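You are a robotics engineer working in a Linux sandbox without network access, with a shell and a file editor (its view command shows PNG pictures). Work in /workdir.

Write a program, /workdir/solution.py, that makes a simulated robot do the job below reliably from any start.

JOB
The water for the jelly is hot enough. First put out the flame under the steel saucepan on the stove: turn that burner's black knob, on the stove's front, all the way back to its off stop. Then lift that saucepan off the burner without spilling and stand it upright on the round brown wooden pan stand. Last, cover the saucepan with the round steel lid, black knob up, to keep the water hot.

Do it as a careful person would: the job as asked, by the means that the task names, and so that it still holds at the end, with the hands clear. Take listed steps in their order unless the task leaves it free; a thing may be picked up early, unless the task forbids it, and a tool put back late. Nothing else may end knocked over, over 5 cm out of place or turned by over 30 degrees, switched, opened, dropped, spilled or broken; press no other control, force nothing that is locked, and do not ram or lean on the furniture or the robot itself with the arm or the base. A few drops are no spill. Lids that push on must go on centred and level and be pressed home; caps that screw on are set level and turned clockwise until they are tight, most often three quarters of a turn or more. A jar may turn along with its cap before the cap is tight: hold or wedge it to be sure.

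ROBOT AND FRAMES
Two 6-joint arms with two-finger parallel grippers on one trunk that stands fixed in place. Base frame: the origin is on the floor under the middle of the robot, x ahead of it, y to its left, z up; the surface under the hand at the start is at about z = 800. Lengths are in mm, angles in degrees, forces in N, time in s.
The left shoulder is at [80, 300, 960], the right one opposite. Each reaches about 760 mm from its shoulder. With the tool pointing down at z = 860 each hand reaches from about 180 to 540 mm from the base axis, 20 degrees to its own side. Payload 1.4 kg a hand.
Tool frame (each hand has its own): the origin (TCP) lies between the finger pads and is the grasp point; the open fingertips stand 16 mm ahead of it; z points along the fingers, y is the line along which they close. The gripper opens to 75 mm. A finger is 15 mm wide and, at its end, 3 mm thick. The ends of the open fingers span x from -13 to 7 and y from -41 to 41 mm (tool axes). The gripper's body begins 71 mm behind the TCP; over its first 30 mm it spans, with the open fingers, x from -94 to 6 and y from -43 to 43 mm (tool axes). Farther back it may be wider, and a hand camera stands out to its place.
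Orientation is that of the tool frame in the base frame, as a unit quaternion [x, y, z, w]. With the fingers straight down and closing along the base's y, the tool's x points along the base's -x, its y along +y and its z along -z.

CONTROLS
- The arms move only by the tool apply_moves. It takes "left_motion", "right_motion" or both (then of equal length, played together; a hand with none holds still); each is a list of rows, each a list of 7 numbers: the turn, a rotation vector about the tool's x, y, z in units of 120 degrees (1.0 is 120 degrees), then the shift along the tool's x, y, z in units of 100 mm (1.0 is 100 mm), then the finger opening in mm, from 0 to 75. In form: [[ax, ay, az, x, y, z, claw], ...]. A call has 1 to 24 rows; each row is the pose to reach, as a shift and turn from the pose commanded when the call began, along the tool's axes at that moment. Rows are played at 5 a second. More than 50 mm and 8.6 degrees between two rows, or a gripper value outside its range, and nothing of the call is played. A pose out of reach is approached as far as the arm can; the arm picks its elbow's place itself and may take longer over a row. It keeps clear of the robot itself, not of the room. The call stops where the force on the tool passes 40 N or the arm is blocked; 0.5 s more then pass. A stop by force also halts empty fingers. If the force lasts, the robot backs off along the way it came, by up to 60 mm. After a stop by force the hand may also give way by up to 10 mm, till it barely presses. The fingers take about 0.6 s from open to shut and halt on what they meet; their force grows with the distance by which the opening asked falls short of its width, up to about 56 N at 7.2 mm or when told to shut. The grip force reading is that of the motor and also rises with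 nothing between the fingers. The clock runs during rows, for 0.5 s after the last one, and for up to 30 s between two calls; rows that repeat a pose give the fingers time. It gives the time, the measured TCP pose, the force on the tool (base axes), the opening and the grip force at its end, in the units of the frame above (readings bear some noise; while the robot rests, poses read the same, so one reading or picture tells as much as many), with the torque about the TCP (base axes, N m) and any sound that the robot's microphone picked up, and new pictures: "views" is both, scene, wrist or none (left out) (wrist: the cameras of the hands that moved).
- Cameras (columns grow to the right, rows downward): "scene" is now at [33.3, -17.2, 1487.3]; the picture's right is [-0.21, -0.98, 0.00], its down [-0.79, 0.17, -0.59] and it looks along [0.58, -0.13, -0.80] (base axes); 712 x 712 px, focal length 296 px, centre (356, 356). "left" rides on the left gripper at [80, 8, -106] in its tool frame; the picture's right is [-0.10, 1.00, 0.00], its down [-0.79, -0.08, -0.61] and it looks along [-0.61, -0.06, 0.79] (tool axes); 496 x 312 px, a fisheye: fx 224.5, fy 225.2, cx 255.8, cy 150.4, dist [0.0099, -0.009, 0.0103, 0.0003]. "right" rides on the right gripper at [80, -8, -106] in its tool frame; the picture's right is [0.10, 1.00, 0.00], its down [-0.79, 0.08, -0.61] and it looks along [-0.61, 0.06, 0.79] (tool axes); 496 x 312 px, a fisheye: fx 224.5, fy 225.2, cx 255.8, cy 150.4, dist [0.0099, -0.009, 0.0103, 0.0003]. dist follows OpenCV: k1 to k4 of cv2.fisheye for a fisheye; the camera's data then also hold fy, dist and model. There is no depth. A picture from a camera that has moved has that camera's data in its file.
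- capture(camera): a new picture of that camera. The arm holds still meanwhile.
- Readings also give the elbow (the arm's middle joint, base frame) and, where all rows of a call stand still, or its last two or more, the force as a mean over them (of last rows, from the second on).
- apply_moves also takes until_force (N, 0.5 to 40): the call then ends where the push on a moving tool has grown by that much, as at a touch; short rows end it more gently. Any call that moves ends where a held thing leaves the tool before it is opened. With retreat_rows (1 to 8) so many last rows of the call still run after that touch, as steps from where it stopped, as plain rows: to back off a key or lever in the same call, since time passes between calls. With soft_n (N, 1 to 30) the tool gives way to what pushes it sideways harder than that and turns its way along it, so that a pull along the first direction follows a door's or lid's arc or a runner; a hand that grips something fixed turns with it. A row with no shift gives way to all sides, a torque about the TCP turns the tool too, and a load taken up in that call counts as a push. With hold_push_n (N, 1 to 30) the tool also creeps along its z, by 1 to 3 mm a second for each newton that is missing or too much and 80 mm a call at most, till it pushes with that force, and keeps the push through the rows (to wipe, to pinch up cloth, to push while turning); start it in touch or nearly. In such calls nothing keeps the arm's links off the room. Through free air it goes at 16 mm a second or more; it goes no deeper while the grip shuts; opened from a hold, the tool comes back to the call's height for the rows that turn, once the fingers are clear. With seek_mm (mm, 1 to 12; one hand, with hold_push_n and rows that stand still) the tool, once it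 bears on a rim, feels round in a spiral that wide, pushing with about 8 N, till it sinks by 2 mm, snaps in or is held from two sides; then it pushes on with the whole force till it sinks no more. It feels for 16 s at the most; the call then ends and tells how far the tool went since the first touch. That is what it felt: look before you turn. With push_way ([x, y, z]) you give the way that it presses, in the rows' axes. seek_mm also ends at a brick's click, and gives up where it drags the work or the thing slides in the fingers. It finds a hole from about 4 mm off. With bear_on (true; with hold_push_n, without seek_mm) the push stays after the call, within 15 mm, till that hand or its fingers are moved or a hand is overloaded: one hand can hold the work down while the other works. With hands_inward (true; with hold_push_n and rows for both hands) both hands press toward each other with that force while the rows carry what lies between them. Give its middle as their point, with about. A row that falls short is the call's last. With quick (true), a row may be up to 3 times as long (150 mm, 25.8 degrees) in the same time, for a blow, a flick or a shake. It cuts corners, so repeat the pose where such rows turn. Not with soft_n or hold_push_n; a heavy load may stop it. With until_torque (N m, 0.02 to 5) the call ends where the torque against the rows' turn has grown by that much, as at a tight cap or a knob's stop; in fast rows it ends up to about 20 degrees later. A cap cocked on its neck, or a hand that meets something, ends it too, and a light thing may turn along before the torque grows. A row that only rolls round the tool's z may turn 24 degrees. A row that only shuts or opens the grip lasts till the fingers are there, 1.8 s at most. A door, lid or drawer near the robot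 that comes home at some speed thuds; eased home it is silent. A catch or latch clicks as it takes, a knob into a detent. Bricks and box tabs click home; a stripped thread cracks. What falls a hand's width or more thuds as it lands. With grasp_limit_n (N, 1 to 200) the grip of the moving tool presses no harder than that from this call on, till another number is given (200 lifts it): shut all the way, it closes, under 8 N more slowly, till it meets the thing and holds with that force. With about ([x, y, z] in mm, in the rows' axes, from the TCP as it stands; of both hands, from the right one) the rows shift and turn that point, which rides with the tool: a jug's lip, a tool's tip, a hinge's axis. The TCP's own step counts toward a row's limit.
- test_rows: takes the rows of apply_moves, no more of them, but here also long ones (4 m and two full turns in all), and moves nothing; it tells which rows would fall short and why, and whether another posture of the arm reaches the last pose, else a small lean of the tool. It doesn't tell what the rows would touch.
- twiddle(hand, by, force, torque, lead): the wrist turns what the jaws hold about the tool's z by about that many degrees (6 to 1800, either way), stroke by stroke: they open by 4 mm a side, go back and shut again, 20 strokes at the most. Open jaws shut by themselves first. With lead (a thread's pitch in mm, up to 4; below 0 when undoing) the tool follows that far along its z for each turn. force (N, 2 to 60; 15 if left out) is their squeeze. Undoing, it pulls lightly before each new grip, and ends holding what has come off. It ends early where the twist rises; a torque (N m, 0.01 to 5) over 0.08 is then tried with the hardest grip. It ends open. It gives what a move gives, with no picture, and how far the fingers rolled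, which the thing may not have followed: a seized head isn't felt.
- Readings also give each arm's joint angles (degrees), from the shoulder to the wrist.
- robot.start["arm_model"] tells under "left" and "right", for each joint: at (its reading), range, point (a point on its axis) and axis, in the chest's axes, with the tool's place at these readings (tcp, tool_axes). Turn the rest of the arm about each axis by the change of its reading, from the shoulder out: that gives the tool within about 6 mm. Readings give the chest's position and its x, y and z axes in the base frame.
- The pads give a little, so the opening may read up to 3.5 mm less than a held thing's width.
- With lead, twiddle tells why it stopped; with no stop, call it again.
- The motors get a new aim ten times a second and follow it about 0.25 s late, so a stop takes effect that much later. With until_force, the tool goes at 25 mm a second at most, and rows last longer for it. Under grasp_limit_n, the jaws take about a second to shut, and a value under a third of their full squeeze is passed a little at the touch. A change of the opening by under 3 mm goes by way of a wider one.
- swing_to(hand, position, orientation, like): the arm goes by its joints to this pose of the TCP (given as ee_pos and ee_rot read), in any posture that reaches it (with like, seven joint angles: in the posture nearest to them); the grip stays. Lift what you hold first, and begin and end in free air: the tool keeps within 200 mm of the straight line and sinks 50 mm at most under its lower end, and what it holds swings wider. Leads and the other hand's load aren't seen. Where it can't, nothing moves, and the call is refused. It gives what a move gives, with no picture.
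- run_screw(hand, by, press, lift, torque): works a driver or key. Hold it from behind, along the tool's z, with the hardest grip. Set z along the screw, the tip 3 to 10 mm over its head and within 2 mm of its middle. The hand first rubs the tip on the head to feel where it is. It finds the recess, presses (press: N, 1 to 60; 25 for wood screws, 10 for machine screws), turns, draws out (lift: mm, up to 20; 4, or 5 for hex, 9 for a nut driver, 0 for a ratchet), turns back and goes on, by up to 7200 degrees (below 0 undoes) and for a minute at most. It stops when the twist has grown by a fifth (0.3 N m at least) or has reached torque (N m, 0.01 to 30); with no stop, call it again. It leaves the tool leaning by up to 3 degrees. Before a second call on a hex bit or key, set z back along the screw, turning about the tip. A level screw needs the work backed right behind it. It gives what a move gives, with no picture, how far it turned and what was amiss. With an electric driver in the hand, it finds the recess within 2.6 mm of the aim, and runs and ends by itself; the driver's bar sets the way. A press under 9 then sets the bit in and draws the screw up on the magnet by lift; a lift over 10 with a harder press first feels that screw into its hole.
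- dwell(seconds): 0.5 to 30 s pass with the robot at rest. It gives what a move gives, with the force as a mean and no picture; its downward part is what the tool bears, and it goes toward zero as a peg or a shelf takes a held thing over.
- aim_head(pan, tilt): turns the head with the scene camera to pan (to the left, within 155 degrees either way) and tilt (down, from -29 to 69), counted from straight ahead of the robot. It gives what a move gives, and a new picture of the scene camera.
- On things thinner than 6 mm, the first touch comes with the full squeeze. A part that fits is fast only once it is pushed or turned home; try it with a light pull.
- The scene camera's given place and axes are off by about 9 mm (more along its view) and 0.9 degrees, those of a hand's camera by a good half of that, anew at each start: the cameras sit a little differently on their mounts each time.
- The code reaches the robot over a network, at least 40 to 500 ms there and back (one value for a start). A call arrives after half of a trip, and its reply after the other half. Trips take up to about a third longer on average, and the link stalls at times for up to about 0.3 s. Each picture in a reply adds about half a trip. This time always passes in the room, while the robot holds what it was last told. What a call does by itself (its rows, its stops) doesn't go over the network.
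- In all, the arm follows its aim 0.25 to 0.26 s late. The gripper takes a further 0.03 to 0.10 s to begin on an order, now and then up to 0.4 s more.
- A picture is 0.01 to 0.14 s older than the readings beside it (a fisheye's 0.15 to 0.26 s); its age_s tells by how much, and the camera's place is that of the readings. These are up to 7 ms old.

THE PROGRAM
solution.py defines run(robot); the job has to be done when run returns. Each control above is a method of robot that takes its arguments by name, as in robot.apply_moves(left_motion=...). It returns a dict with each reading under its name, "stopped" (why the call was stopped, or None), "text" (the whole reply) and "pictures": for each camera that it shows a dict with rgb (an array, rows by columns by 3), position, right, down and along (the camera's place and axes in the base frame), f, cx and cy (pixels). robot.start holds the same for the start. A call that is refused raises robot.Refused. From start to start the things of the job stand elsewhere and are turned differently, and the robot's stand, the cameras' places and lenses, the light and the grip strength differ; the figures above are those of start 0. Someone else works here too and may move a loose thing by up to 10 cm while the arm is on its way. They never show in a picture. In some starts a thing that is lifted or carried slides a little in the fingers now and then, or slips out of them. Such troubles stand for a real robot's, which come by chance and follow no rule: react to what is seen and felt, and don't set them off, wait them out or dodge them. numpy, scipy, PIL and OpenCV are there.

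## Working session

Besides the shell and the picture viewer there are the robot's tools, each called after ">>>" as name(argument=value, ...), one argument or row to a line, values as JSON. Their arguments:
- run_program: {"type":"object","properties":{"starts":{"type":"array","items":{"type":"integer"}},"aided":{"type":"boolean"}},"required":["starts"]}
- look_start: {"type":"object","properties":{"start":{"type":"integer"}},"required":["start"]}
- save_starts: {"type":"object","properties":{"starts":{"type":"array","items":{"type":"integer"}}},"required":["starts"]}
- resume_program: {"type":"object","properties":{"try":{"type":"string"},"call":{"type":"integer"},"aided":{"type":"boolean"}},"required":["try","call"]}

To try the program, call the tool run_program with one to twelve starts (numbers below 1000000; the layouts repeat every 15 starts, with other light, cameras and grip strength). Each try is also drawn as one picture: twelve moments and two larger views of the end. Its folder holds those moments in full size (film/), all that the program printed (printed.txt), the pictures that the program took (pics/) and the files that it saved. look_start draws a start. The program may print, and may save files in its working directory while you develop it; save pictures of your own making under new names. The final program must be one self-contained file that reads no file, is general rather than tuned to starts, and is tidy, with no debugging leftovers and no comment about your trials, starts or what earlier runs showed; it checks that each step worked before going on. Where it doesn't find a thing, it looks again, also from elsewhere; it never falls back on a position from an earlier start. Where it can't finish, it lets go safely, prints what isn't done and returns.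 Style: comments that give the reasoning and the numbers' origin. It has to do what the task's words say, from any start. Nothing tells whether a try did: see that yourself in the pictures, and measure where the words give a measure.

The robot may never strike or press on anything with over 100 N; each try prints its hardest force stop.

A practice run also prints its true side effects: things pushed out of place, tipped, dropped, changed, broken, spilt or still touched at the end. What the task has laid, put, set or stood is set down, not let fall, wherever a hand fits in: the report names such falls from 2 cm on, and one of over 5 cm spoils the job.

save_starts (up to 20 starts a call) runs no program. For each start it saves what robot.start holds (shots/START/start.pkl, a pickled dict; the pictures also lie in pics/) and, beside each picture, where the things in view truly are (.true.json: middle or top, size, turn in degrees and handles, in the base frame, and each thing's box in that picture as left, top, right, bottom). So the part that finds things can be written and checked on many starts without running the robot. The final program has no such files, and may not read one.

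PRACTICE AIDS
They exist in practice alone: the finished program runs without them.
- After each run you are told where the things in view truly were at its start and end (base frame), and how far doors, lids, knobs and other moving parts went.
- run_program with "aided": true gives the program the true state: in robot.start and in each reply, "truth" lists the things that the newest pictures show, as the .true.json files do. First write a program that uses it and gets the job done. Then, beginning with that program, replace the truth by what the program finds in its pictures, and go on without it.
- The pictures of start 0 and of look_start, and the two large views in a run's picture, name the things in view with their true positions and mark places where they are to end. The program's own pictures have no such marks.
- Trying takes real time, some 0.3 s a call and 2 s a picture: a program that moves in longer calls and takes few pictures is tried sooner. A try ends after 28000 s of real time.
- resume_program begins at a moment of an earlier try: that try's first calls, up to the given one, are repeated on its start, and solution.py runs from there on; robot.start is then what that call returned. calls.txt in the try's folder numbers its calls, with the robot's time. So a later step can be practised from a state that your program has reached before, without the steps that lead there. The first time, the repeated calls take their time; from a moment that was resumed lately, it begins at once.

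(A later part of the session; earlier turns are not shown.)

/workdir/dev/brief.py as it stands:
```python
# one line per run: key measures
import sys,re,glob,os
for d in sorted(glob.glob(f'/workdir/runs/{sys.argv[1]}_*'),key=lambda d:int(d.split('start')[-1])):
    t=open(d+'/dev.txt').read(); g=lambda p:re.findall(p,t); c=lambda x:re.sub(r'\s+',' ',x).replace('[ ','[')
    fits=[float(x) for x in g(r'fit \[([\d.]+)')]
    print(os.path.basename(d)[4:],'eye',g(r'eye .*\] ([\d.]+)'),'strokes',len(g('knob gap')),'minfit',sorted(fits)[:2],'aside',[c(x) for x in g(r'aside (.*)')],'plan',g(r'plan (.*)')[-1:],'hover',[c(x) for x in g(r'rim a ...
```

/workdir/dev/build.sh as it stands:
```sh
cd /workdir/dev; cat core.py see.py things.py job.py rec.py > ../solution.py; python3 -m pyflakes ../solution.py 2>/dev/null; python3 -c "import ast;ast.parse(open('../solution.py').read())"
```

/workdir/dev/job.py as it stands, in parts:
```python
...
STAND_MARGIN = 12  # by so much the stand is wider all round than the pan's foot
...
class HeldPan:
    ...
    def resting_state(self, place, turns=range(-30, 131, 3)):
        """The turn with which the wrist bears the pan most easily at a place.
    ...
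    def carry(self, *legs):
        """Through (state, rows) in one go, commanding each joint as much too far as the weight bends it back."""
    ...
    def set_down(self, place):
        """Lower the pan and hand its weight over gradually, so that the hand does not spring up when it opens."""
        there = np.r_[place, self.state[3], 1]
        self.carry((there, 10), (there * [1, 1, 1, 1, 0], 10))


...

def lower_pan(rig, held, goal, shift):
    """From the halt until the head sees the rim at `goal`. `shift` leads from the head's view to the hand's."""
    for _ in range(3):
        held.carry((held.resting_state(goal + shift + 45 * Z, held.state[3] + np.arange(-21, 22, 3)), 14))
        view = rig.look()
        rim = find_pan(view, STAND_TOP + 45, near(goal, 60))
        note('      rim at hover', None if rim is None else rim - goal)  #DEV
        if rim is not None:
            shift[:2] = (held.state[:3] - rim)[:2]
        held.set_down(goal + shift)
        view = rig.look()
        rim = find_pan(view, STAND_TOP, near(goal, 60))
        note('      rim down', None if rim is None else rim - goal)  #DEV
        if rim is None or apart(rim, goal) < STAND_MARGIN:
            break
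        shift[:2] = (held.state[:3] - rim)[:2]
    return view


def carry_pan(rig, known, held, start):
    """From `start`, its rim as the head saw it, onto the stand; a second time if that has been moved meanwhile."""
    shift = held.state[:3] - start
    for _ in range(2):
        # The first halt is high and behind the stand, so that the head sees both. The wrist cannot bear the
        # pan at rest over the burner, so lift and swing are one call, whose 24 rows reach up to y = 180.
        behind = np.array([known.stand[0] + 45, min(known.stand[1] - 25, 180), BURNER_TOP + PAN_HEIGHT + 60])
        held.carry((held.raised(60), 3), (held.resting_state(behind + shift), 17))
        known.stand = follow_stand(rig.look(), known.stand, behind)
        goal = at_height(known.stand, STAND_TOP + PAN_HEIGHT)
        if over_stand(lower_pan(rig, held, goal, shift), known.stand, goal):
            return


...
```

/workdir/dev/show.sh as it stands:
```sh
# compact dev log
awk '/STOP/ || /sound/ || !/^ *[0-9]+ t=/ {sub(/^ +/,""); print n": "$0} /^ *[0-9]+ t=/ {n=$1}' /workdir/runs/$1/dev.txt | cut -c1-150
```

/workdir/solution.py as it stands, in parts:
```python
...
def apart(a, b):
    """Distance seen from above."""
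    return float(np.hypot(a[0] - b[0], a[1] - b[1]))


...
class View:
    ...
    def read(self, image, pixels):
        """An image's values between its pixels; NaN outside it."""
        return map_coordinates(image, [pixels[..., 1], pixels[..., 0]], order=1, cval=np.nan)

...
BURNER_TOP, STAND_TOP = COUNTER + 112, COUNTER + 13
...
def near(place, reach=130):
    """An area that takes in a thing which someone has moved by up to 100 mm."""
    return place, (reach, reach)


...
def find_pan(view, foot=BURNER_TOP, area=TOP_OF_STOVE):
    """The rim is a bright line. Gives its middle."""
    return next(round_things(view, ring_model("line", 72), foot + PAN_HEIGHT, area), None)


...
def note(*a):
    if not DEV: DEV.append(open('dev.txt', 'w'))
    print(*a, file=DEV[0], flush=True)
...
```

>>> run_program(
  starts=[46,49,43,35,45,58],
  aided=true,
)

```text
start 46: the program ran to its end; ended at 195 s after 148 calls; force stops 0; side effects: none; picture: runs/021_start46/film.png
truly, at the start (base frame, mm): left burner knob middle [579.0, 3.0, 856.0], turned to 90.0 degrees (shut 0.0, open 140.0); steel saucepan middle [697.0, 6.0, 970.0], turned 175.0 degrees; wooden pan stand middle [348.0, -16.0, 807.0], turned -95.0 degrees; saucepan lid middle [430.0, -186.0, 816.0], turned -91.0 degrees; blue measuring spoon middle [444.0, -322.0, 808.0], turned 7.0 degrees; right burner knob middle [579.0, -352.0, 856.0], turned to 0.0 degrees (shut 0.0, open 140.0); round cake mould middle [645.0, 315.0, 829.0], turned -90.0 degrees; banana slice middle [596.0, 518.0, 818.0], turned -41.0 degrees; banana slice middle [592.0, 563.0, 818.0], turned -84.0 degrees; banana slice middle [593.0, 561.0, 809.0], turned -76.0 degrees; banana slice middle [627.0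, 543.0, 816.0], turned -34.0 degrees; drip tray middle [757.0, -351.0, 884.0], turned -90.0 degrees; burner head middle [757.0, -351.0, 884.0], turned -90.0 degrees; pan support middle [757.0, -351.0, 901.0], turned -90.0 degrees; banana slice middle [602.0, 597.0, 818.0], turned 30.0 degrees; banana slice middle [602.0, 597.0, 809.0], turned 21.0 degrees
truly, at the end (base frame, mm): left burner knob middle [579.0, 3.0, 856.0], turned to 0.0 degrees (shut 0.0, open 140.0); steel saucepan middle [331.0, -76.0, 871.0], turned -121.0 degrees; wooden pan stand middle [348.0, -15.0, 806.0], turned -95.0 degrees; saucepan lid middle [368.0, -16.0, 907.0], turned -85.0 degrees; tea towel middle [448.0, -688.0, 803.0], its own corners [[281.0, -574.0, 801.0], [283.0, -579.0, 803.0], [290.0, -578.0, 804.0], [294.0, -578.0, 806.0]], 26% lying open; blue measuring spoon middle [444.0, -322.0, 808.0], turned 7.0 degrees; banana slice middle [596.0, 518.0, 818.0], turned -41.0 degrees; banana slice middle [592.0, 563.0, 818.0], turned -84.0 degrees; banana slice middle [593.0, 561.0, 809.0], turned -76.0 degrees; right burner knob middle [579.0, -352.0, 856.0], turned to 0.0 degrees (shut 0.0, open 140.0); banana slice middle [602.0, 597.0, 818.0], turned 30.0 degrees; banana slice middle [627.0, 543.0, 816.0], turned -34.0 degrees; spoilt banana slice middle [634.0, 490.0, 809.0], turned 96.0 degrees; mango cube middle [654.0, 513.0, 825.0], turned -153.0 degrees; kiwi slice middle [643.0, 592.0, 813.0], turned 170.0 degrees; mango cube middle [658.0, 540.0, 826.0], turned 87.0 degrees
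truly, parts that move: left burner knob turns from 0 (shut) to 140 (open) degrees: 90 at the start, -0 to 90.3 on the way, 0 at the end; right burner knob turns from 0 (shut) to 140 (open) degrees: 0 at the start, 0 to 0 on the way, 0 at the end
Mishap: the right arm stopped in row 10 (right hand): the held thing left the tool; the commanded pose is now the measured one
Done: the flame is out, and the pan stands covered on its stand.

start 49: the program ran to its end; ended at 194 s after 136 calls; force stops 0; side effects: none; picture: runs/021_start49/film.png
truly, at the start (base frame, mm): left burner knob middle [579.0, 3.0, 856.0], turned to 90.0 degrees (shut 0.0, open 140.0); steel saucepan middle [697.0, 6.0, 970.0], turned 175.0 degrees; wooden pan stand middle [406.0, -8.0, 807.0], turned -64.0 degrees; saucepan lid middle [400.0, -284.0, 816.0], turned -90.0 degrees; blue measuring spoon middle [444.0, -417.0, 808.0], turned 7.0 degrees; right burner knob middle [579.0, -352.0, 856.0], turned to 0.0 degrees (shut 0.0, open 140.0); round cake mould middle [645.0, 315.0, 829.0], turned -90.0 degrees; banana slice middle [596.0, 518.0, 818.0], turned -41.0 degrees; banana slice middle [596.0, 519.0, 809.0], turned -35.0 degrees; spoilt banana slice middle [634.0, 490.0, 809.0], turned 96.0 degrees; banana slice middle [592.0, 563.0, 818.0], turned -84.0 degrees; banana slice middle [593.0, 561.0, 809.0], turned -76.0 degrees; mango cube middle [654.0, 513.0, 825.0], turned -153.0 degrees; banana slice middle [627.0, 543.0, 816.0], turned -34.0 degrees; banana slice middle [623.0, 545.0, 808.0], turned -27.0 degrees; mango cube middle [658.0, 540.0, 826.0], turned 87.0 degrees
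truly, at the end (base frame, mm): left burner knob middle [579.0, 3.0, 856.0], turned to 0.0 degrees (shut 0.0, open 140.0); steel saucepan middle [374.0, -60.0, 871.0], turned -120.0 degrees; wooden pan stand middle [406.0, -8.0, 806.0], turned -64.0 degrees; saucepan lid middle [407.0, 1.0, 907.0], turned -53.0 degrees; blue measuring spoon middle [444.0, -417.0, 808.0], turned 7.0 degrees; tea towel middle [448.0, -688.0, 803.0], its own corners [[281.0, -574.0, 801.0], [283.0, -579.0, 803.0], [290.0, -578.0, 804.0], [294.0, -578.0, 806.0]], 26% lying open; banana slice middle [596.0, 518.0, 818.0], turned -41.0 degrees; banana slice middle [592.0, 563.0, 818.0], turned -84.0 degrees; right burner knob middle [579.0, -352.0, 856.0], turned to 0.0 degrees (shut 0.0, open 140.0); banana slice middle [602.0, 597.0, 818.0], turned 30.0 degrees; banana slice middle [627.0, 543.0, 816.0], turned -34.0 degrees; spoilt banana slice middle [634.0, 490.0, 809.0], turned 96.0 degrees; mango cube middle [654.0, 513.0, 825.0], turned -153.0 degrees; mango cube middle [658.0, 540.0, 826.0], turned 87.0 degrees; kiwi slice middle [643.0, 592.0, 813.0], turned 170.0 degrees; mango cube middle [654.0, 511.0, 812.0], turned -151.0 degrees
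truly, parts that move: left burner knob turns from 0 (shut) to 140 (open) degrees: 90 at the start, -0 to 90 on the way, 0 at the end; right burner knob turns from 0 (shut) to 140 (open) degrees: 0 at the start, 0 to 0 on the way, 0 at the end
Done: the flame is out, and the pan stands covered on its stand.

start 43: the program ran to its end; ended at 161 s after 113 calls; force stops 0; side effects: none; picture: runs/021_start43/film.png
truly, at the start (base frame, mm): left burner knob middle [629.0, -247.0, 856.0], turned to 90.0 degrees (shut 0.0, open 140.0); steel saucepan middle [747.0, -244.0, 970.0], turned 175.0 degrees; wooden pan stand middle [444.0, 198.0, 807.0], turned -106.0 degrees; saucepan lid middle [401.0, -92.0, 816.0], turned 141.0 degrees; blue measuring spoon middle [494.0, -329.0, 808.0], turned 7.0 degrees; banana slice middle [642.0, 313.0, 818.0], turned -84.0 degrees; banana slice middle [643.0, 311.0, 809.0], turned -76.0 degrees; banana slice middle [646.0, 268.0, 818.0], turned -41.0 degrees; banana slice middle [646.0, 269.0, 809.0], turned -35.0 degrees; banana slice middle [652.0, 347.0, 818.0], turned 30.0 degrees; banana slice middle [652.0, 347.0, 809.0], turned 21.0 degrees; banana slice middle [677.0, 293.0, 816.0], turned -34.0 degrees; spoilt banana slice middle [684.0, 240.0, 809.0], turned 96.0 degrees; kiwi slice middle [693.0, 342.0, 813.0], turned 170.0 degrees; mango cube middle [704.0, 263.0, 825.0], turned -153.0 degrees; mango cube middle [708.0, 290.0, 826.0], turned 87.0 degrees
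truly, at the end (base frame, mm): left burner knob middle [629.0, -247.0, 856.0], turned to 0.0 degrees (shut 0.0, open 140.0); steel saucepan middle [435.0, 133.0, 870.0], turned -94.0 degrees; wooden pan stand middle [444.0, 198.0, 806.0], turned -106.0 degrees; saucepan lid middle [440.0, 199.0, 907.0], turned 156.0 degrees; blue measuring spoon middle [494.0, -329.0, 808.0], turned 7.0 degrees; right burner knob middle [629.0, -602.0, 856.0], turned to 0.0 degrees (shut 0.0, open 140.0); green grape middle [632.0, 543.0, 812.0], turned -24.0 degrees; black grape middle [637.0, 520.0, 812.0], turned -111.0 degrees; green grape middle [649.0, 498.0, 812.0], turned 82.0 degrees; orange segment middle [654.0, 562.0, 811.0], turned 95.0 degrees; orange segment middle [665.0, 513.0, 812.0], turned 141.0 degrees; black grape middle [666.0, 482.0, 812.0], turned 69.0 degrees; banana slice middle [652.0, 347.0, 818.0], turned 30.0 degrees
truly, parts that move: left burner knob turns from 0 (shut) to 140 (open) degrees: 90 at the start, -0 to 90 on the way, 0 at the end; right burner knob turns from 0 (shut) to 140 (open) degrees: 0 at the start, 0 to 0 on the way, 0 at the end; right crockery cupboard door turns from 0 (shut) to 108 (open) degrees: 0 at the start, 0 to 0 on the way, 0 at the end
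Done: the flame is out, and the pan stands covered on its stand.

start 35: the program ran to its end; ended at 179 s after 123 calls; force stops 0; side effects: none; picture: runs/021_start35/film.png
truly, at the start (base frame, mm): left burner knob middle [529.0, 53.0, 856.0], turned to 90.0 degrees (shut 0.0, open 140.0); steel saucepan middle [647.0, 56.0, 970.0], turned 175.0 degrees; wooden pan stand middle [424.0, 79.0, 807.0], turned -102.0 degrees; saucepan lid middle [346.0, -119.0, 816.0], turned 100.0 degrees; blue measuring spoon middle [394.0, -315.0, 808.0], turned 7.0 degrees; right burner knob middle [529.0, -302.0, 856.0], turned to 0.0 degrees (shut 0.0, open 140.0); round cake mould middle [595.0, 365.0, 829.0], turned -90.0 degrees; drip tray middle [707.0, -301.0, 884.0], turned -90.0 degrees; burner head middle [707.0, -301.0, 884.0], turned -90.0 degrees; pan support middle [707.0, -301.0, 901.0], turned -90.0 degrees; banana slice middle [546.0, 568.0, 818.0], turned -41.0 degrees; spoilt banana slice middle [584.0, 540.0, 809.0], turned 96.0 degrees; banana slice middle [546.0, 569.0, 809.0], turned -35.0 degrees; mango cube middle [604.0, 563.0, 825.0], turned -153.0 degrees; mango cube middle [604.0, 561.0, 812.0], turned -151.0 degrees; mango cube middle [632.0, 541.0, 827.0], turned -113.0 degrees
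truly, at the end (base frame, mm): left burner knob middle [529.0, 53.0, 856.0], turned to 0.0 degrees (shut 0.0, open 140.0); steel saucepan middle [402.0, 20.0, 871.0], turned -107.0 degrees; wooden pan stand middle [423.0, 79.0, 806.0], turned -103.0 degrees; saucepan lid middle [422.0, 85.0, 907.0], turned 102.0 degrees; tea towel middle [398.0, -638.0, 803.0], its own corners [[231.0, -524.0, 801.0], [233.0, -529.0, 803.0], [240.0, -528.0, 804.0], [244.0, -528.0, 806.0]], 26% lying open; blue measuring spoon middle [394.0, -315.0, 808.0], turned 7.0 degrees; banana slice middle [546.0, 568.0, 818.0], turned -41.0 degrees; banana slice middle [546.0, 569.0, 809.0], turned -35.0 degrees; banana slice middle [542.0, 613.0, 818.0], turned -84.0 degrees; banana slice middle [543.0, 611.0, 809.0], turned -76.0 degrees; banana slice middle [552.0, 647.0, 818.0], turned 30.0 degrees; right burner knob middle [529.0, -302.0, 856.0], turned to 0.0 degrees (shut 0.0, open 140.0); banana slice middle [577.0, 593.0, 816.0], turned -34.0 degrees; spoilt banana slice middle [584.0, 540.0, 809.0], turned 96.0 degrees; mango cube middle [604.0, 563.0, 825.0], turned -153.0 degrees; mango cube middle [604.0, 561.0, 812.0], turned -151.0 degrees
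truly, parts that move: left burner knob turns from 0 (shut) to 140 (open) degrees: 90 at the start, -0 to 90.2 on the way, 0 at the end; right burner knob turns from 0 (shut) to 140 (open) degrees: 0 at the start, 0 to 0 on the way, 0 at the end
Mishap: the left hand does not see the lid
Done: the flame is out, and the pan stands covered on its stand.

start 45: the program ran to its end; ended at 160 s after 116 calls; force stops 0; side effects: none; picture: runs/021_start45/film.png
truly, at the start (base frame, mm): left burner knob middle [579.0, -97.0, 856.0], turned to 90.0 degrees (shut 0.0, open 140.0); steel saucepan middle [697.0, -94.0, 970.0], turned 175.0 degrees; wooden pan stand middle [392.0, 156.0, 807.0], turned 94.0 degrees; saucepan lid middle [444.0, -174.0, 816.0], turned -114.0 degrees; blue measuring spoon middle [444.0, -364.0, 808.0], turned 7.0 degrees; right burner knob middle [579.0, -452.0, 856.0], turned to 0.0 degrees (shut 0.0, open 140.0); banana slice middle [596.0, 418.0, 818.0], turned -41.0 degrees; banana slice middle [592.0, 463.0, 818.0], turned -84.0 degrees; banana slice middle [593.0, 461.0, 809.0], turned -76.0 degrees; round cake mould middle [645.0, 215.0, 829.0], turned -90.0 degrees; banana slice middle [627.0, 443.0, 816.0], turned -34.0 degrees; banana slice middle [623.0, 445.0, 808.0], turned -27.0 degrees; mango cube middle [654.0, 413.0, 825.0], turned -153.0 degrees; banana slice middle [602.0, 497.0, 818.0], turned 30.0 degrees; mango cube middle [658.0, 440.0, 826.0], turned 87.0 degrees; mango cube middle [682.0, 391.0, 827.0], turned -113.0 degrees
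truly, at the end (base frame, mm): left burner knob middle [579.0, -97.0, 856.0], turned to 0.1 degrees (shut 0.0, open 140.0); steel saucepan middle [376.0, 87.0, 871.0], turned -96.0 degrees; wooden pan stand middle [392.0, 156.0, 806.0], turned 94.0 degrees; saucepan lid middle [387.0, 156.0, 907.0], turned -78.0 degrees; blue measuring spoon middle [444.0, -364.0, 808.0], turned 7.0 degrees; right burner knob middle [579.0, -452.0, 856.0], turned to 0.0 degrees (shut 0.0, open 140.0); tea towel middle [448.0, -788.0, 803.0], its own corners [[281.0, -674.0, 801.0], [283.0, -679.0, 803.0], [290.0, -678.0, 804.0], [294.0, -678.0, 806.0]], 26% lying open; banana slice middle [592.0, 463.0, 818.0], turned -84.0 degrees; banana slice middle [602.0, 497.0, 818.0], turned 30.0 degrees; banana slice middle [593.0, 461.0, 809.0], turned -76.0 degrees; banana slice middle [596.0, 418.0, 818.0], turned -41.0 degrees; banana slice middle [596.0, 419.0, 809.0], turned -35.0 degrees; black grape middle [587.0, 670.0, 812.0], turned -111.0 degrees; green grape middle [599.0, 648.0, 812.0], turned 82.0 degrees; green grape middle [582.0, 693.0, 812.0], turned -24.0 degrees; banana slice middle [627.0, 443.0, 816.0], turned -34.0 degrees
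truly, parts that move: left burner knob turns from 0 (shut) to 140 (open) degrees: 90 at the start, -0 to 90 on the way, 0.1 at the end; right burner knob turns from 0 (shut) to 140 (open) degrees: 0 at the start, 0 to 0 on the way, 0 at the end
Done: the flame is out, and the pan stands covered on its stand.

start 58: the program ran to its end; ended at 159 s after 116 calls; force stops 0; side effects: none; picture: runs/021_start58/film.png
truly, at the start (base frame, mm): left burner knob middle [629.0, -247.0, 856.0], turned to 90.0 degrees (shut 0.0, open 140.0); steel saucepan middle [747.0, -244.0, 970.0], turned 175.0 degrees; wooden pan stand middle [444.0, 198.0, 807.0], turned -106.0 degrees; saucepan lid middle [401.0, -92.0, 816.0], turned 141.0 degrees; blue measuring spoon middle [494.0, -329.0, 808.0], turned 7.0 degrees; banana slice middle [642.0, 313.0, 818.0], turned -84.0 degrees; banana slice middle [643.0, 311.0, 809.0], turned -76.0 degrees; banana slice middle [646.0, 268.0, 818.0], turned -41.0 degrees; banana slice middle [646.0, 269.0, 809.0], turned -35.0 degrees; banana slice middle [652.0, 347.0, 818.0], turned 30.0 degrees; banana slice middle [652.0, 347.0, 809.0], turned 21.0 degrees; banana slice middle [677.0, 293.0, 816.0], turned -34.0 degrees; spoilt banana slice middle [684.0, 240.0, 809.0], turned 96.0 degrees; kiwi slice middle [693.0, 342.0, 813.0], turned 170.0 degrees; kiwi slice middle [697.0, 342.0, 807.0], turned 159.0 degrees; mango cube middle [704.0, 263.0, 825.0], turned -153.0 degrees
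truly, at the end (base frame, mm): left burner knob middle [629.0, -247.0, 856.0], turned to 0.0 degrees (shut 0.0, open 140.0); steel saucepan middle [427.0, 128.0, 871.0], turned -91.0 degrees; wooden pan stand middle [444.0, 198.0, 806.0], turned -106.0 degrees; saucepan lid middle [430.0, 196.0, 907.0], turned 155.0 degrees; blue measuring spoon middle [494.0, -329.0, 808.0], turned 7.0 degrees; right burner knob middle [629.0, -602.0, 856.0], turned to 0.0 degrees (shut 0.0, open 140.0); green grape middle [632.0, 543.0, 812.0], turned -24.0 degrees; black grape middle [637.0, 520.0, 812.0], turned -111.0 degrees; green grape middle [649.0, 498.0, 812.0], turned 82.0 degrees; orange segment middle [654.0, 562.0, 811.0], turned 95.0 degrees; orange segment middle [665.0, 513.0, 812.0], turned 141.0 degrees; black grape middle [666.0, 482.0, 812.0], turned 69.0 degrees; banana slice middle [652.0, 347.0, 818.0], turned 30.0 degrees
truly, parts that move: left burner knob turns from 0 (shut) to 140 (open) degrees: 90 at the start, -0 to 90.2 on the way, 0 at the end; right burner knob turns from 0 (shut) to 140 (open) degrees: 0 at the start, 0 to 0 on the way, 0 at the end; right crockery cupboard door turns from 0 (shut) to 108 (open) degrees: 0 at the start, 0 to 0 on the way, 0 at the end
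Done: the flame is out, and the pan stands covered on its stand.
```

```bash
cd /workdir/dev; python3 brief.py 021 | cut -c1-520; sh show.sh 021_start46 | sed -n '/plan/,$p' | grep -v "fit \[" | head -80
```

```text
start35 eye ['0.91', '0.93'] strokes 2 minfit [0.14, 0.14] aside ['[334.4 280. 828. ]'] plan ['18 right [(55, 43), (55, 48)]'] hover ['[-7.3 0.5 45. ]'] end ['[1.8 7. 80. ]'] laid ['[-0.3 0. 0.8] 0.556480'] lid ['[0.9 -0.9 28. ]'] ['the left hand does not see the lid'] []
start43 eye ['0.96', '0.85'] strokes 2 minfit [0.76, 0.76] aside [] plan ['18 left [(55, -30), (55, -15)]'] hover ['[18.1 6.3 45. ]'] end ['[0.3 3.2 80. ]'] laid ['[-0.3 -0.7 0.4] 0.5489'] lid ['[0.9 -0.7 28. ]'] [] []
start45 eye ['0.96', '0.82'] strokes 2 minfit [0.74, 0.75] aside [] plan ['18 right [(50, 18), (50, 54)]'] hover ['[3.4 -11.1 45. ]'] end ['[-4.6 -0.5 80. ]'] laid ['[1.7 2.1 0.6] 0.796749'] lid ['[4.8 1.9 28. ]'] [] []
start46 eye ['0.92', '0.81'] strokes 2 minfit [0.71, 0.81] aside [] plan ['18 right [(55, 38), (55, 43)]'] hover ['[8.2 19.6 45. ]', '[-23.6 1.4 45. ]', '[-20.2 2.8 45. ]'] end ['[19.3 -1.5 80. ]'] laid ['[1.7 1.5 0.4] 0.651541'] lid ['[2.5 -0.1 28. ]'] ['the right arm stopped in row 10 (right hand): the held thing left the tool; the commanded pose is now the measured one'] ['stopped in row 10 (right hand): the held thing left the tool; the commanded pose is now the measured one']
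start49 eye ['0.95', '0.87'] strokes 3 minfit [0.75, 0.75] aside [] plan ['20 right [(55, 2), (55, 39)]'] hover ['[-28.5 2.9 45. ]'] end ['[3.5 7.5 80. ]'] laid ['[0.5 0.6 0.7] 0.701387'] lid ['[0.2 0.5 28. ]'] [] []
start58 eye ['0.92', '0.86'] strokes 2 minfit [0.77, 0.77] aside [] plan ['17 left [(55, -29), (55, -16)]'] hover ['[-11.5 11.4 45. ]'] end ['[-11. 0.3 80. ]'] laid ['[0.8 -0.9 -0.4] 0.7588'] lid ['[2.1 -0. 28. ]'] [] []
50: plan 18 right [(55, 38), (55, 45)]
52: flame 0.0
55: pan in tool [-6.8  4.5 99.1] [-3.3  2.4 -1.1]
57: pan in tool [-8.8 -0.4 55.8] [-3.   2.6 -1.1]
59: pan in tool [-7.3 -1.8 10.2] [-2.8  2.7 -1.2]
61: pan in tool [-8.8  1.   8.7]
61: TRUE pan axis [765.8  -0.1] handle [ 616.    7. 1006.] tilt 0 yaw 175.0 z [912.0, 1027.0]
61: resting [ 410.4  -35.5 1035.7] (np.float64(167.28924740806593), 60)
62: state [ 410.4  -35.5 1035.7   60.     1. ]
62: TRUE pan axis [411.8 -16.4] handle [ 333. -144. 1050.] tilt 7 yaw -124.0 z [930.0, 1082.0]
63: stand [-0.3  0.   0. ]
63: resting [365.1 -10.4 921.7] (np.float64(175.1433826484935), np.float64(63.0))
64: state [365.1 -10.4 921.7  63.    1. ]
64: TRUE pan axis [363.7  10.8] handle [ 294. -122.  946.] tilt 7 yaw -120.0 z [829.0, 978.0]
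65: rim at hover [ 8.2 19.6 45. ]
66: state [356.9 -30.1 876.7  63.    0. ]
66: TRUE pan axis [361.3 -10.7] handle [ 287. -141.  906.] tilt 2 yaw -122.0 z [809.0, 933.0]
67: rim down [14.9  4.4  0. ]
67: resting [341.9 -34.5 921.7] (np.float64(217.75175695777645), np.float64(63.0))
68: state [341.9 -34.5 921.7  63.    1. ]
68: TRUE pan axis [335.7 -11.2] handle [ 266. -144.  937.] tilt 7 yaw -120.0 z [819.0, 969.0]
69: rim at hover [-23.6   1.4  45. ]
70: state [365.6 -35.9 876.7  63.    0. ]
70: TRUE pan axis [366.  -14.4] handle [ 294. -146.  906.] tilt 1 yaw -121.0 z [810.0, 931.0]
71: rim down [19.6  0.4  0. ]
71: resting [346.  -36.4 921.7] (np.float64(212.98576313188647), np.float64(63.0))
72: state [346.  -36.4 921.7  63.    1. ]
72: TRUE pan axis [337.4 -10. ] handle [ 270. -144.  939.] tilt 6 yaw -119.0 z [823.0, 970.0]
73: rim at hover [-20.2   2.8  45. ]
74: state [366.2 -39.1 876.7  63.    0. ]
74: TRUE pan axis [365.  -17.4] handle [ 293. -149.  906.] tilt 1 yaw -121.0 z [810.0, 931.0]
75: rim down [18.5 -1.8  0. ]
75: stand [-1.3  0.2  0. ]
76: TRUE pan axis [367.  -16.4] handle [ 295. -148.  907.] tilt 0 yaw -121.0 z [813.0, 928.0]
77: retreat -35.24860489045928
77: TRUE pan axis [367.  -16.4] handle [ 295. -148.  907.] tilt 0 yaw -121.0 z [813.0, 928.0]
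80: rim at end [19.3 -1.5 80. ]
80: TRUE pan axis [367.  -16.4] handle [ 295. -148.  907.] tilt 0 yaw -121.0 z [813.0, 928.0]
80: TRUE wooden pan stand [348.0, -15.0, 806.0] 0 [800.0, 813.0]
82: plan 18 right [(55, 38), (55, 43)]
87: seat [368.3 -27.5 892.7] [ 1.  2. 57.]
89: seat [368.7 -26.4 892.7] [ 1.   1.9 57. ]
101: lid in tool [-3.9  1.2  6.6] [ 1.9  1.4 56.9]
101: TRUE saucepan lid [430.0, -186.0, 816.0] 0 [800.0, 833.0]
102: 103 t=146.1 cover_pan>lift_lid>move apply_moves r10 p=[428.0, -191.5, 985.3] gap=2.0 F=[-1.9, -1.1, -0.1] STOP stopped in row 10 (right hand): th
103: MISHAP the right arm stopped in row 10 (right hand): the held thing left the tool; the commanded pose is now the measured one
108: plan 18 right [(55, 38), (55, 43)]
113: seat [368.4 -27.6 892.6] [ 1.1  2.  57. ]
115: seat [368.1 -26.3 892.8] [ 1.  2. 57.]
129: lid in tool [-1.5 -0.5  6.3] [ 1.9  1.3 57. ]
129: TRUE saucepan lid [425.0, -189.0, 816.0] 0 [800.0, 833.0]
133: pan meanwhile None
135: held [1.5 0.2 4.7] 3.0283285913725084
135: TRUE saucepan lid [362.0, -23.0, 980.0] 0 [962.0, 997.0]
138: held [1.4 0.4 5. ] 3.000890506132825
138: TRUE saucepan lid [367.0, -18.0, 943.0] 1 [924.0, 961.0]
142: TRUE saucepan lid [368.0, -16.0, 907.0] 0 [891.0, 924.0]
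143: TRUE saucepan lid [368.0, -16.0, 907.0] 0 [891.0, 924.0]
144: laid [1.7 1.5 0.4] 0.6515410996169461
148: lid at end [ 2.5 -0.1 28. ]
148: TRUE saucepan lid [368.0, -16.0, 907.0] 0 [891.0, 924.0]
148: TRUE pan axis [367.  -16.4] handle [ 295. -148.  907.] tilt 0 yaw -121.0 z [813.0, 928.0]
```

```bash
cd /workdir/dev; sh show.sh 021_start35 | sed -n '/plan/,$p' | grep -v "fit \[0.[6-9]" | head -34; grep -E "^ *(4[0-9]|5[0-9]) t=" ../runs/021_start35/dev.txt | cut -c1-150; sh show.sh 021_start58 | grep -E "rim|TRUE pan"
```

```text
47: plan -22 right [(40, 14), (40, 48)]
47: plan 20 left [(70, -54), (70, -4)]
47: plan 20 left [(70, -4), (70, -29)]
47: aside [334.4 280.  828. ]
50: fit [1.0, 1.0, 1.0]
53: fit [0.14, 0.13, 0.13]
55: fit [0.14, 0.13, 0.12]
55: MISHAP the left hand does not see the lid
60: resting [422.8  96.4 893. ] (np.float64(162.0154650808081), 78)
60: plan 16 right [(50, 43), (50, 48)]
62: flame 0.0
65: pan in tool [-11.8   1.3 107.7] [ 4.1  1.2 -2.2]
67: pan in tool [-7.7 -0.4 53.9] [ 4.4  1.  -2.3]
69: pan in tool [-6.1  0.9  9.5] [ 4.9  0.8 -3. ]
71: pan in tool [-8.9  0.1  8. ]
71: TRUE pan axis [716.8  49.9] handle [ 567.   57. 1007.] tilt 0 yaw 175.0 z [912.0, 1028.0]
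71: resting [ 459.8   51.7 1058.1] (np.float64(170.2187587606287), 72)
72: state [ 459.8   51.7 1058.1   72.     1. ]
72: TRUE pan axis [459.   64.3] handle [ 406.  -76. 1066.] tilt 5 yaw -113.0 z [950.0, 1094.0]
73: stand [-0.5 -0.3  0. ]
73: resting [414.2  76.4 944.1] (np.float64(162.91977481424684), np.float64(78.0))
74: state [414.2  76.4 944.1  78.    1. ]
74: TRUE pan axis [422.6  85.4] handle [382. -59. 957.] tilt 5 yaw -108.0 z [841.0, 985.0]
75: rim at hover [-7.3  0.5 45. ]
76: state [421.6  75.9 899.1  78.    0. ]
76: TRUE pan axis [423.1  87.1] handle [385. -58. 909.] tilt 0 yaw -107.0 z [813.0, 930.0]
77: rim down [2.1 7.6 0. ]
77: stand [0. 0. 0.]
78: TRUE pan axis [423.1  86.1] handle [385. -59. 907.] tilt 0 yaw -107.0 z [813.0, 928.0]
79: retreat 106.26624950204823
79: TRUE pan axis [423.1  86.1] handle [385. -59. 907.] tilt 0 yaw -107.0 z [813.0, 928.0]
82: rim at end [ 1.8  7.  80. ]
82: TRUE pan axis [423.1  86.1] handle [385. -59. 907.] tilt 0 yaw -107.0 z [813.0, 928.0]
82: TRUE wooden pan stand [423.0, 79.0, 806.0] 0 [800.0, 813.0]
 40 t=61.4 put_out_flame>turn_knob>grip apply_moves l3 p=[512.3, 55.7, 856.3] gap=75.1 F=[-3.4, 2.4, 1.7]
 41 t=63.5 put_out_flame>turn_knob>move apply_moves l7 p=[478.8, 53.9, 858.9] gap=75.1 F=[6.2, -5.6, -2.2]
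 42 t=64.4 put_out_flame>see_knob>see apply_moves l1 p=[479.0, 54.5, 858.7] gap=75.1 F=[2.3, -3.5, -0.4] PIC
 43 t=66.9 put_out_flame>move apply_moves l7 p=[373.6, 51.8, 969.7] gap=75.1 F=[0.2, 1.8, -3.0]
 44 t=68.0 put_out_flame>park>swing>move apply_moves l2 p=[372.8, 52.0, 1004.1] gap=75.1 F=[0.4, 0.4, -2.7]
 45 t=70.0 put_out_flame>park>swing swing_to l0 p=[272.3, 513.2, 1005.1] gap=75.1 F=[2.6, 1.4, 1.6]
 46 t=None move_pan>survey capture PIC
 47 t=None move_pan>survey capture PIC
 48 t=75.2 move_pan>lay_lid_aside>lift_lid>swing swing_to l0 p=[325.0, -71.7, 1008.1] gap=75.1 F=[-6.7, 9.5, -4.9]
 49 t=76.5 move_pan>lay_lid_aside>lift_lid>swing apply_moves l3 p=[325.3, -72.6, 937.2] gap=59.9 F=[5.4, -7.3, 2.0]
 50 t=77.5 move_pan>lay_lid_aside>lift_lid>see_level>see apply_moves l1 p=[325.3, -72.4, 937.0] gap=59.9 F=[3.0, -5.2, 1.0] PIC
 51 t=79.0 move_pan>lay_lid_aside>lift_lid>move apply_moves l3 p=[338.9, -94.6, 894.2] gap=59.9 F=[-5.0, 7.2, -0.8]
 52 t=79.9 move_pan>lay_lid_aside>lift_lid>move apply_moves l1 p=[340.3, -98.3, 886.2] gap=59.9 F=[-3.3, 6.0, -0.8]
 53 t=80.8 move_pan>lay_lid_aside>lift_lid>see_level>see apply_moves l1 p=[340.3, -98.3, 886.3] gap=59.9 F=[-3.4, 5.0, -0.8] PIC
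 54 t=82.2 move_pan>lay_lid_aside>lift_lid>see_level>see>back_off>move apply_moves l2 p=[335.8, -92.2, 902.2] gap=59.9 F=[4.0, -4.5, -2.2]
 55 t=83.1 move_pan>lay_lid_aside>lift_lid>see_level>see apply_moves l1 p=[335.9, -92.4, 903.4] gap=59.9 F=[1.4, -0.4, -0.8] PIC
 56 t=84.6 withdraw>grip apply_moves l3 p=[335.8, -92.0, 904.9] gap=69.9 F=[2.6, -2.6, -0.2]
 57 t=86.1 withdraw>back_off>move apply_moves l4 p=[320.1, -68.5, 990.2] gap=69.9 F=[-0.9, 1.1, -2.8]
 58 t=88.2 withdraw>park>swing swing_to l0 p=[269.4, 511.6, 1004.8] gap=69.9 F=[2.2, 0.3, 1.3]
 59 t=None move_pan>survey capture PIC
59: TRUE pan axis [ 815.8 -250.1] handle [ 666. -243. 1006.] tilt 0 yaw 175.0 z [912.0, 1027.0]
60: TRUE pan axis [469.7 184.7] handle [ 460.   35. 1072.] tilt 3 yaw -96.0 z [964.0, 1098.0]
62: TRUE pan axis [423.2 208. ] handle [424.  58. 965.] tilt 3 yaw -92.0 z [861.0, 989.0]
63: rim at hover [-11.5  11.4  45. ]
64: TRUE pan axis [430.2 198. ] handle [431.  48. 908.] tilt 0 yaw -92.0 z [813.0, 929.0]
65: rim down [-10.4   0.5   0. ]
66: TRUE pan axis [427.6 198. ] handle [431.  48. 907.] tilt 0 yaw -91.0 z [813.0, 928.0]
67: TRUE pan axis [427.6 198. ] handle [431.  48. 907.] tilt 0 yaw -91.0 z [813.0, 928.0]
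70: rim at end [-11.    0.3  80. ]
70: TRUE pan axis [427.6 198. ] handle [431.  48. 907.] tilt 0 yaw -91.0 z [813.0, 928.0]
116: TRUE pan axis [427.6 198. ] handle [431.  48. 907.] tilt 0 yaw -91.0 z [813.0, 928.0]
```

```bash
cd /workdir/dev; python3 - <<'E'
s=open('job.py').read()
a=s.index("def lower_pan("); b=s.index("def carry_pan(")
s=s[:a]+'''def lower_pan(rig, held, goal, shift):
    """From the halt until the head sees the rim at `goal`. `shift` leads from the head's view to the hand's."""
    def look(up):
        view = rig.look()
        rim = find_pan(view, STAND_TOP + up, near(goal, 60))
        note('      rim at hover' if up else '      rim down', None if rim is None else rim - goal)  #DEV
        if rim is not None:
            shift[:2] = (held.state[:3] - rim)[:2]
        return view, rim

    for first in (True, False, False):
        held.carry((held.resting_state(goal + shift + 45 * Z, held.state[3] + np.arange(-21, 22, 3)), 14))
        # In the air the pan sags by an unknown amount, so once it has stood, that place is the better guide.
        if first:
            look(45)
        held.set_down(goal + shift)
        view, rim = look(0)
        # Of the stand's margin, 4 mm are left for the head's error between the heights of rim and stand.
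        if rim is None or apart(rim, goal) < STAND_MARGIN - 4:
            break
    return view


'''+s[b:]
open('job.py','w').write(s)
E
sh build.sh; python3 -c "import ast;ast.parse(open('../solution.py').read())"
```

```text
(no output)
```

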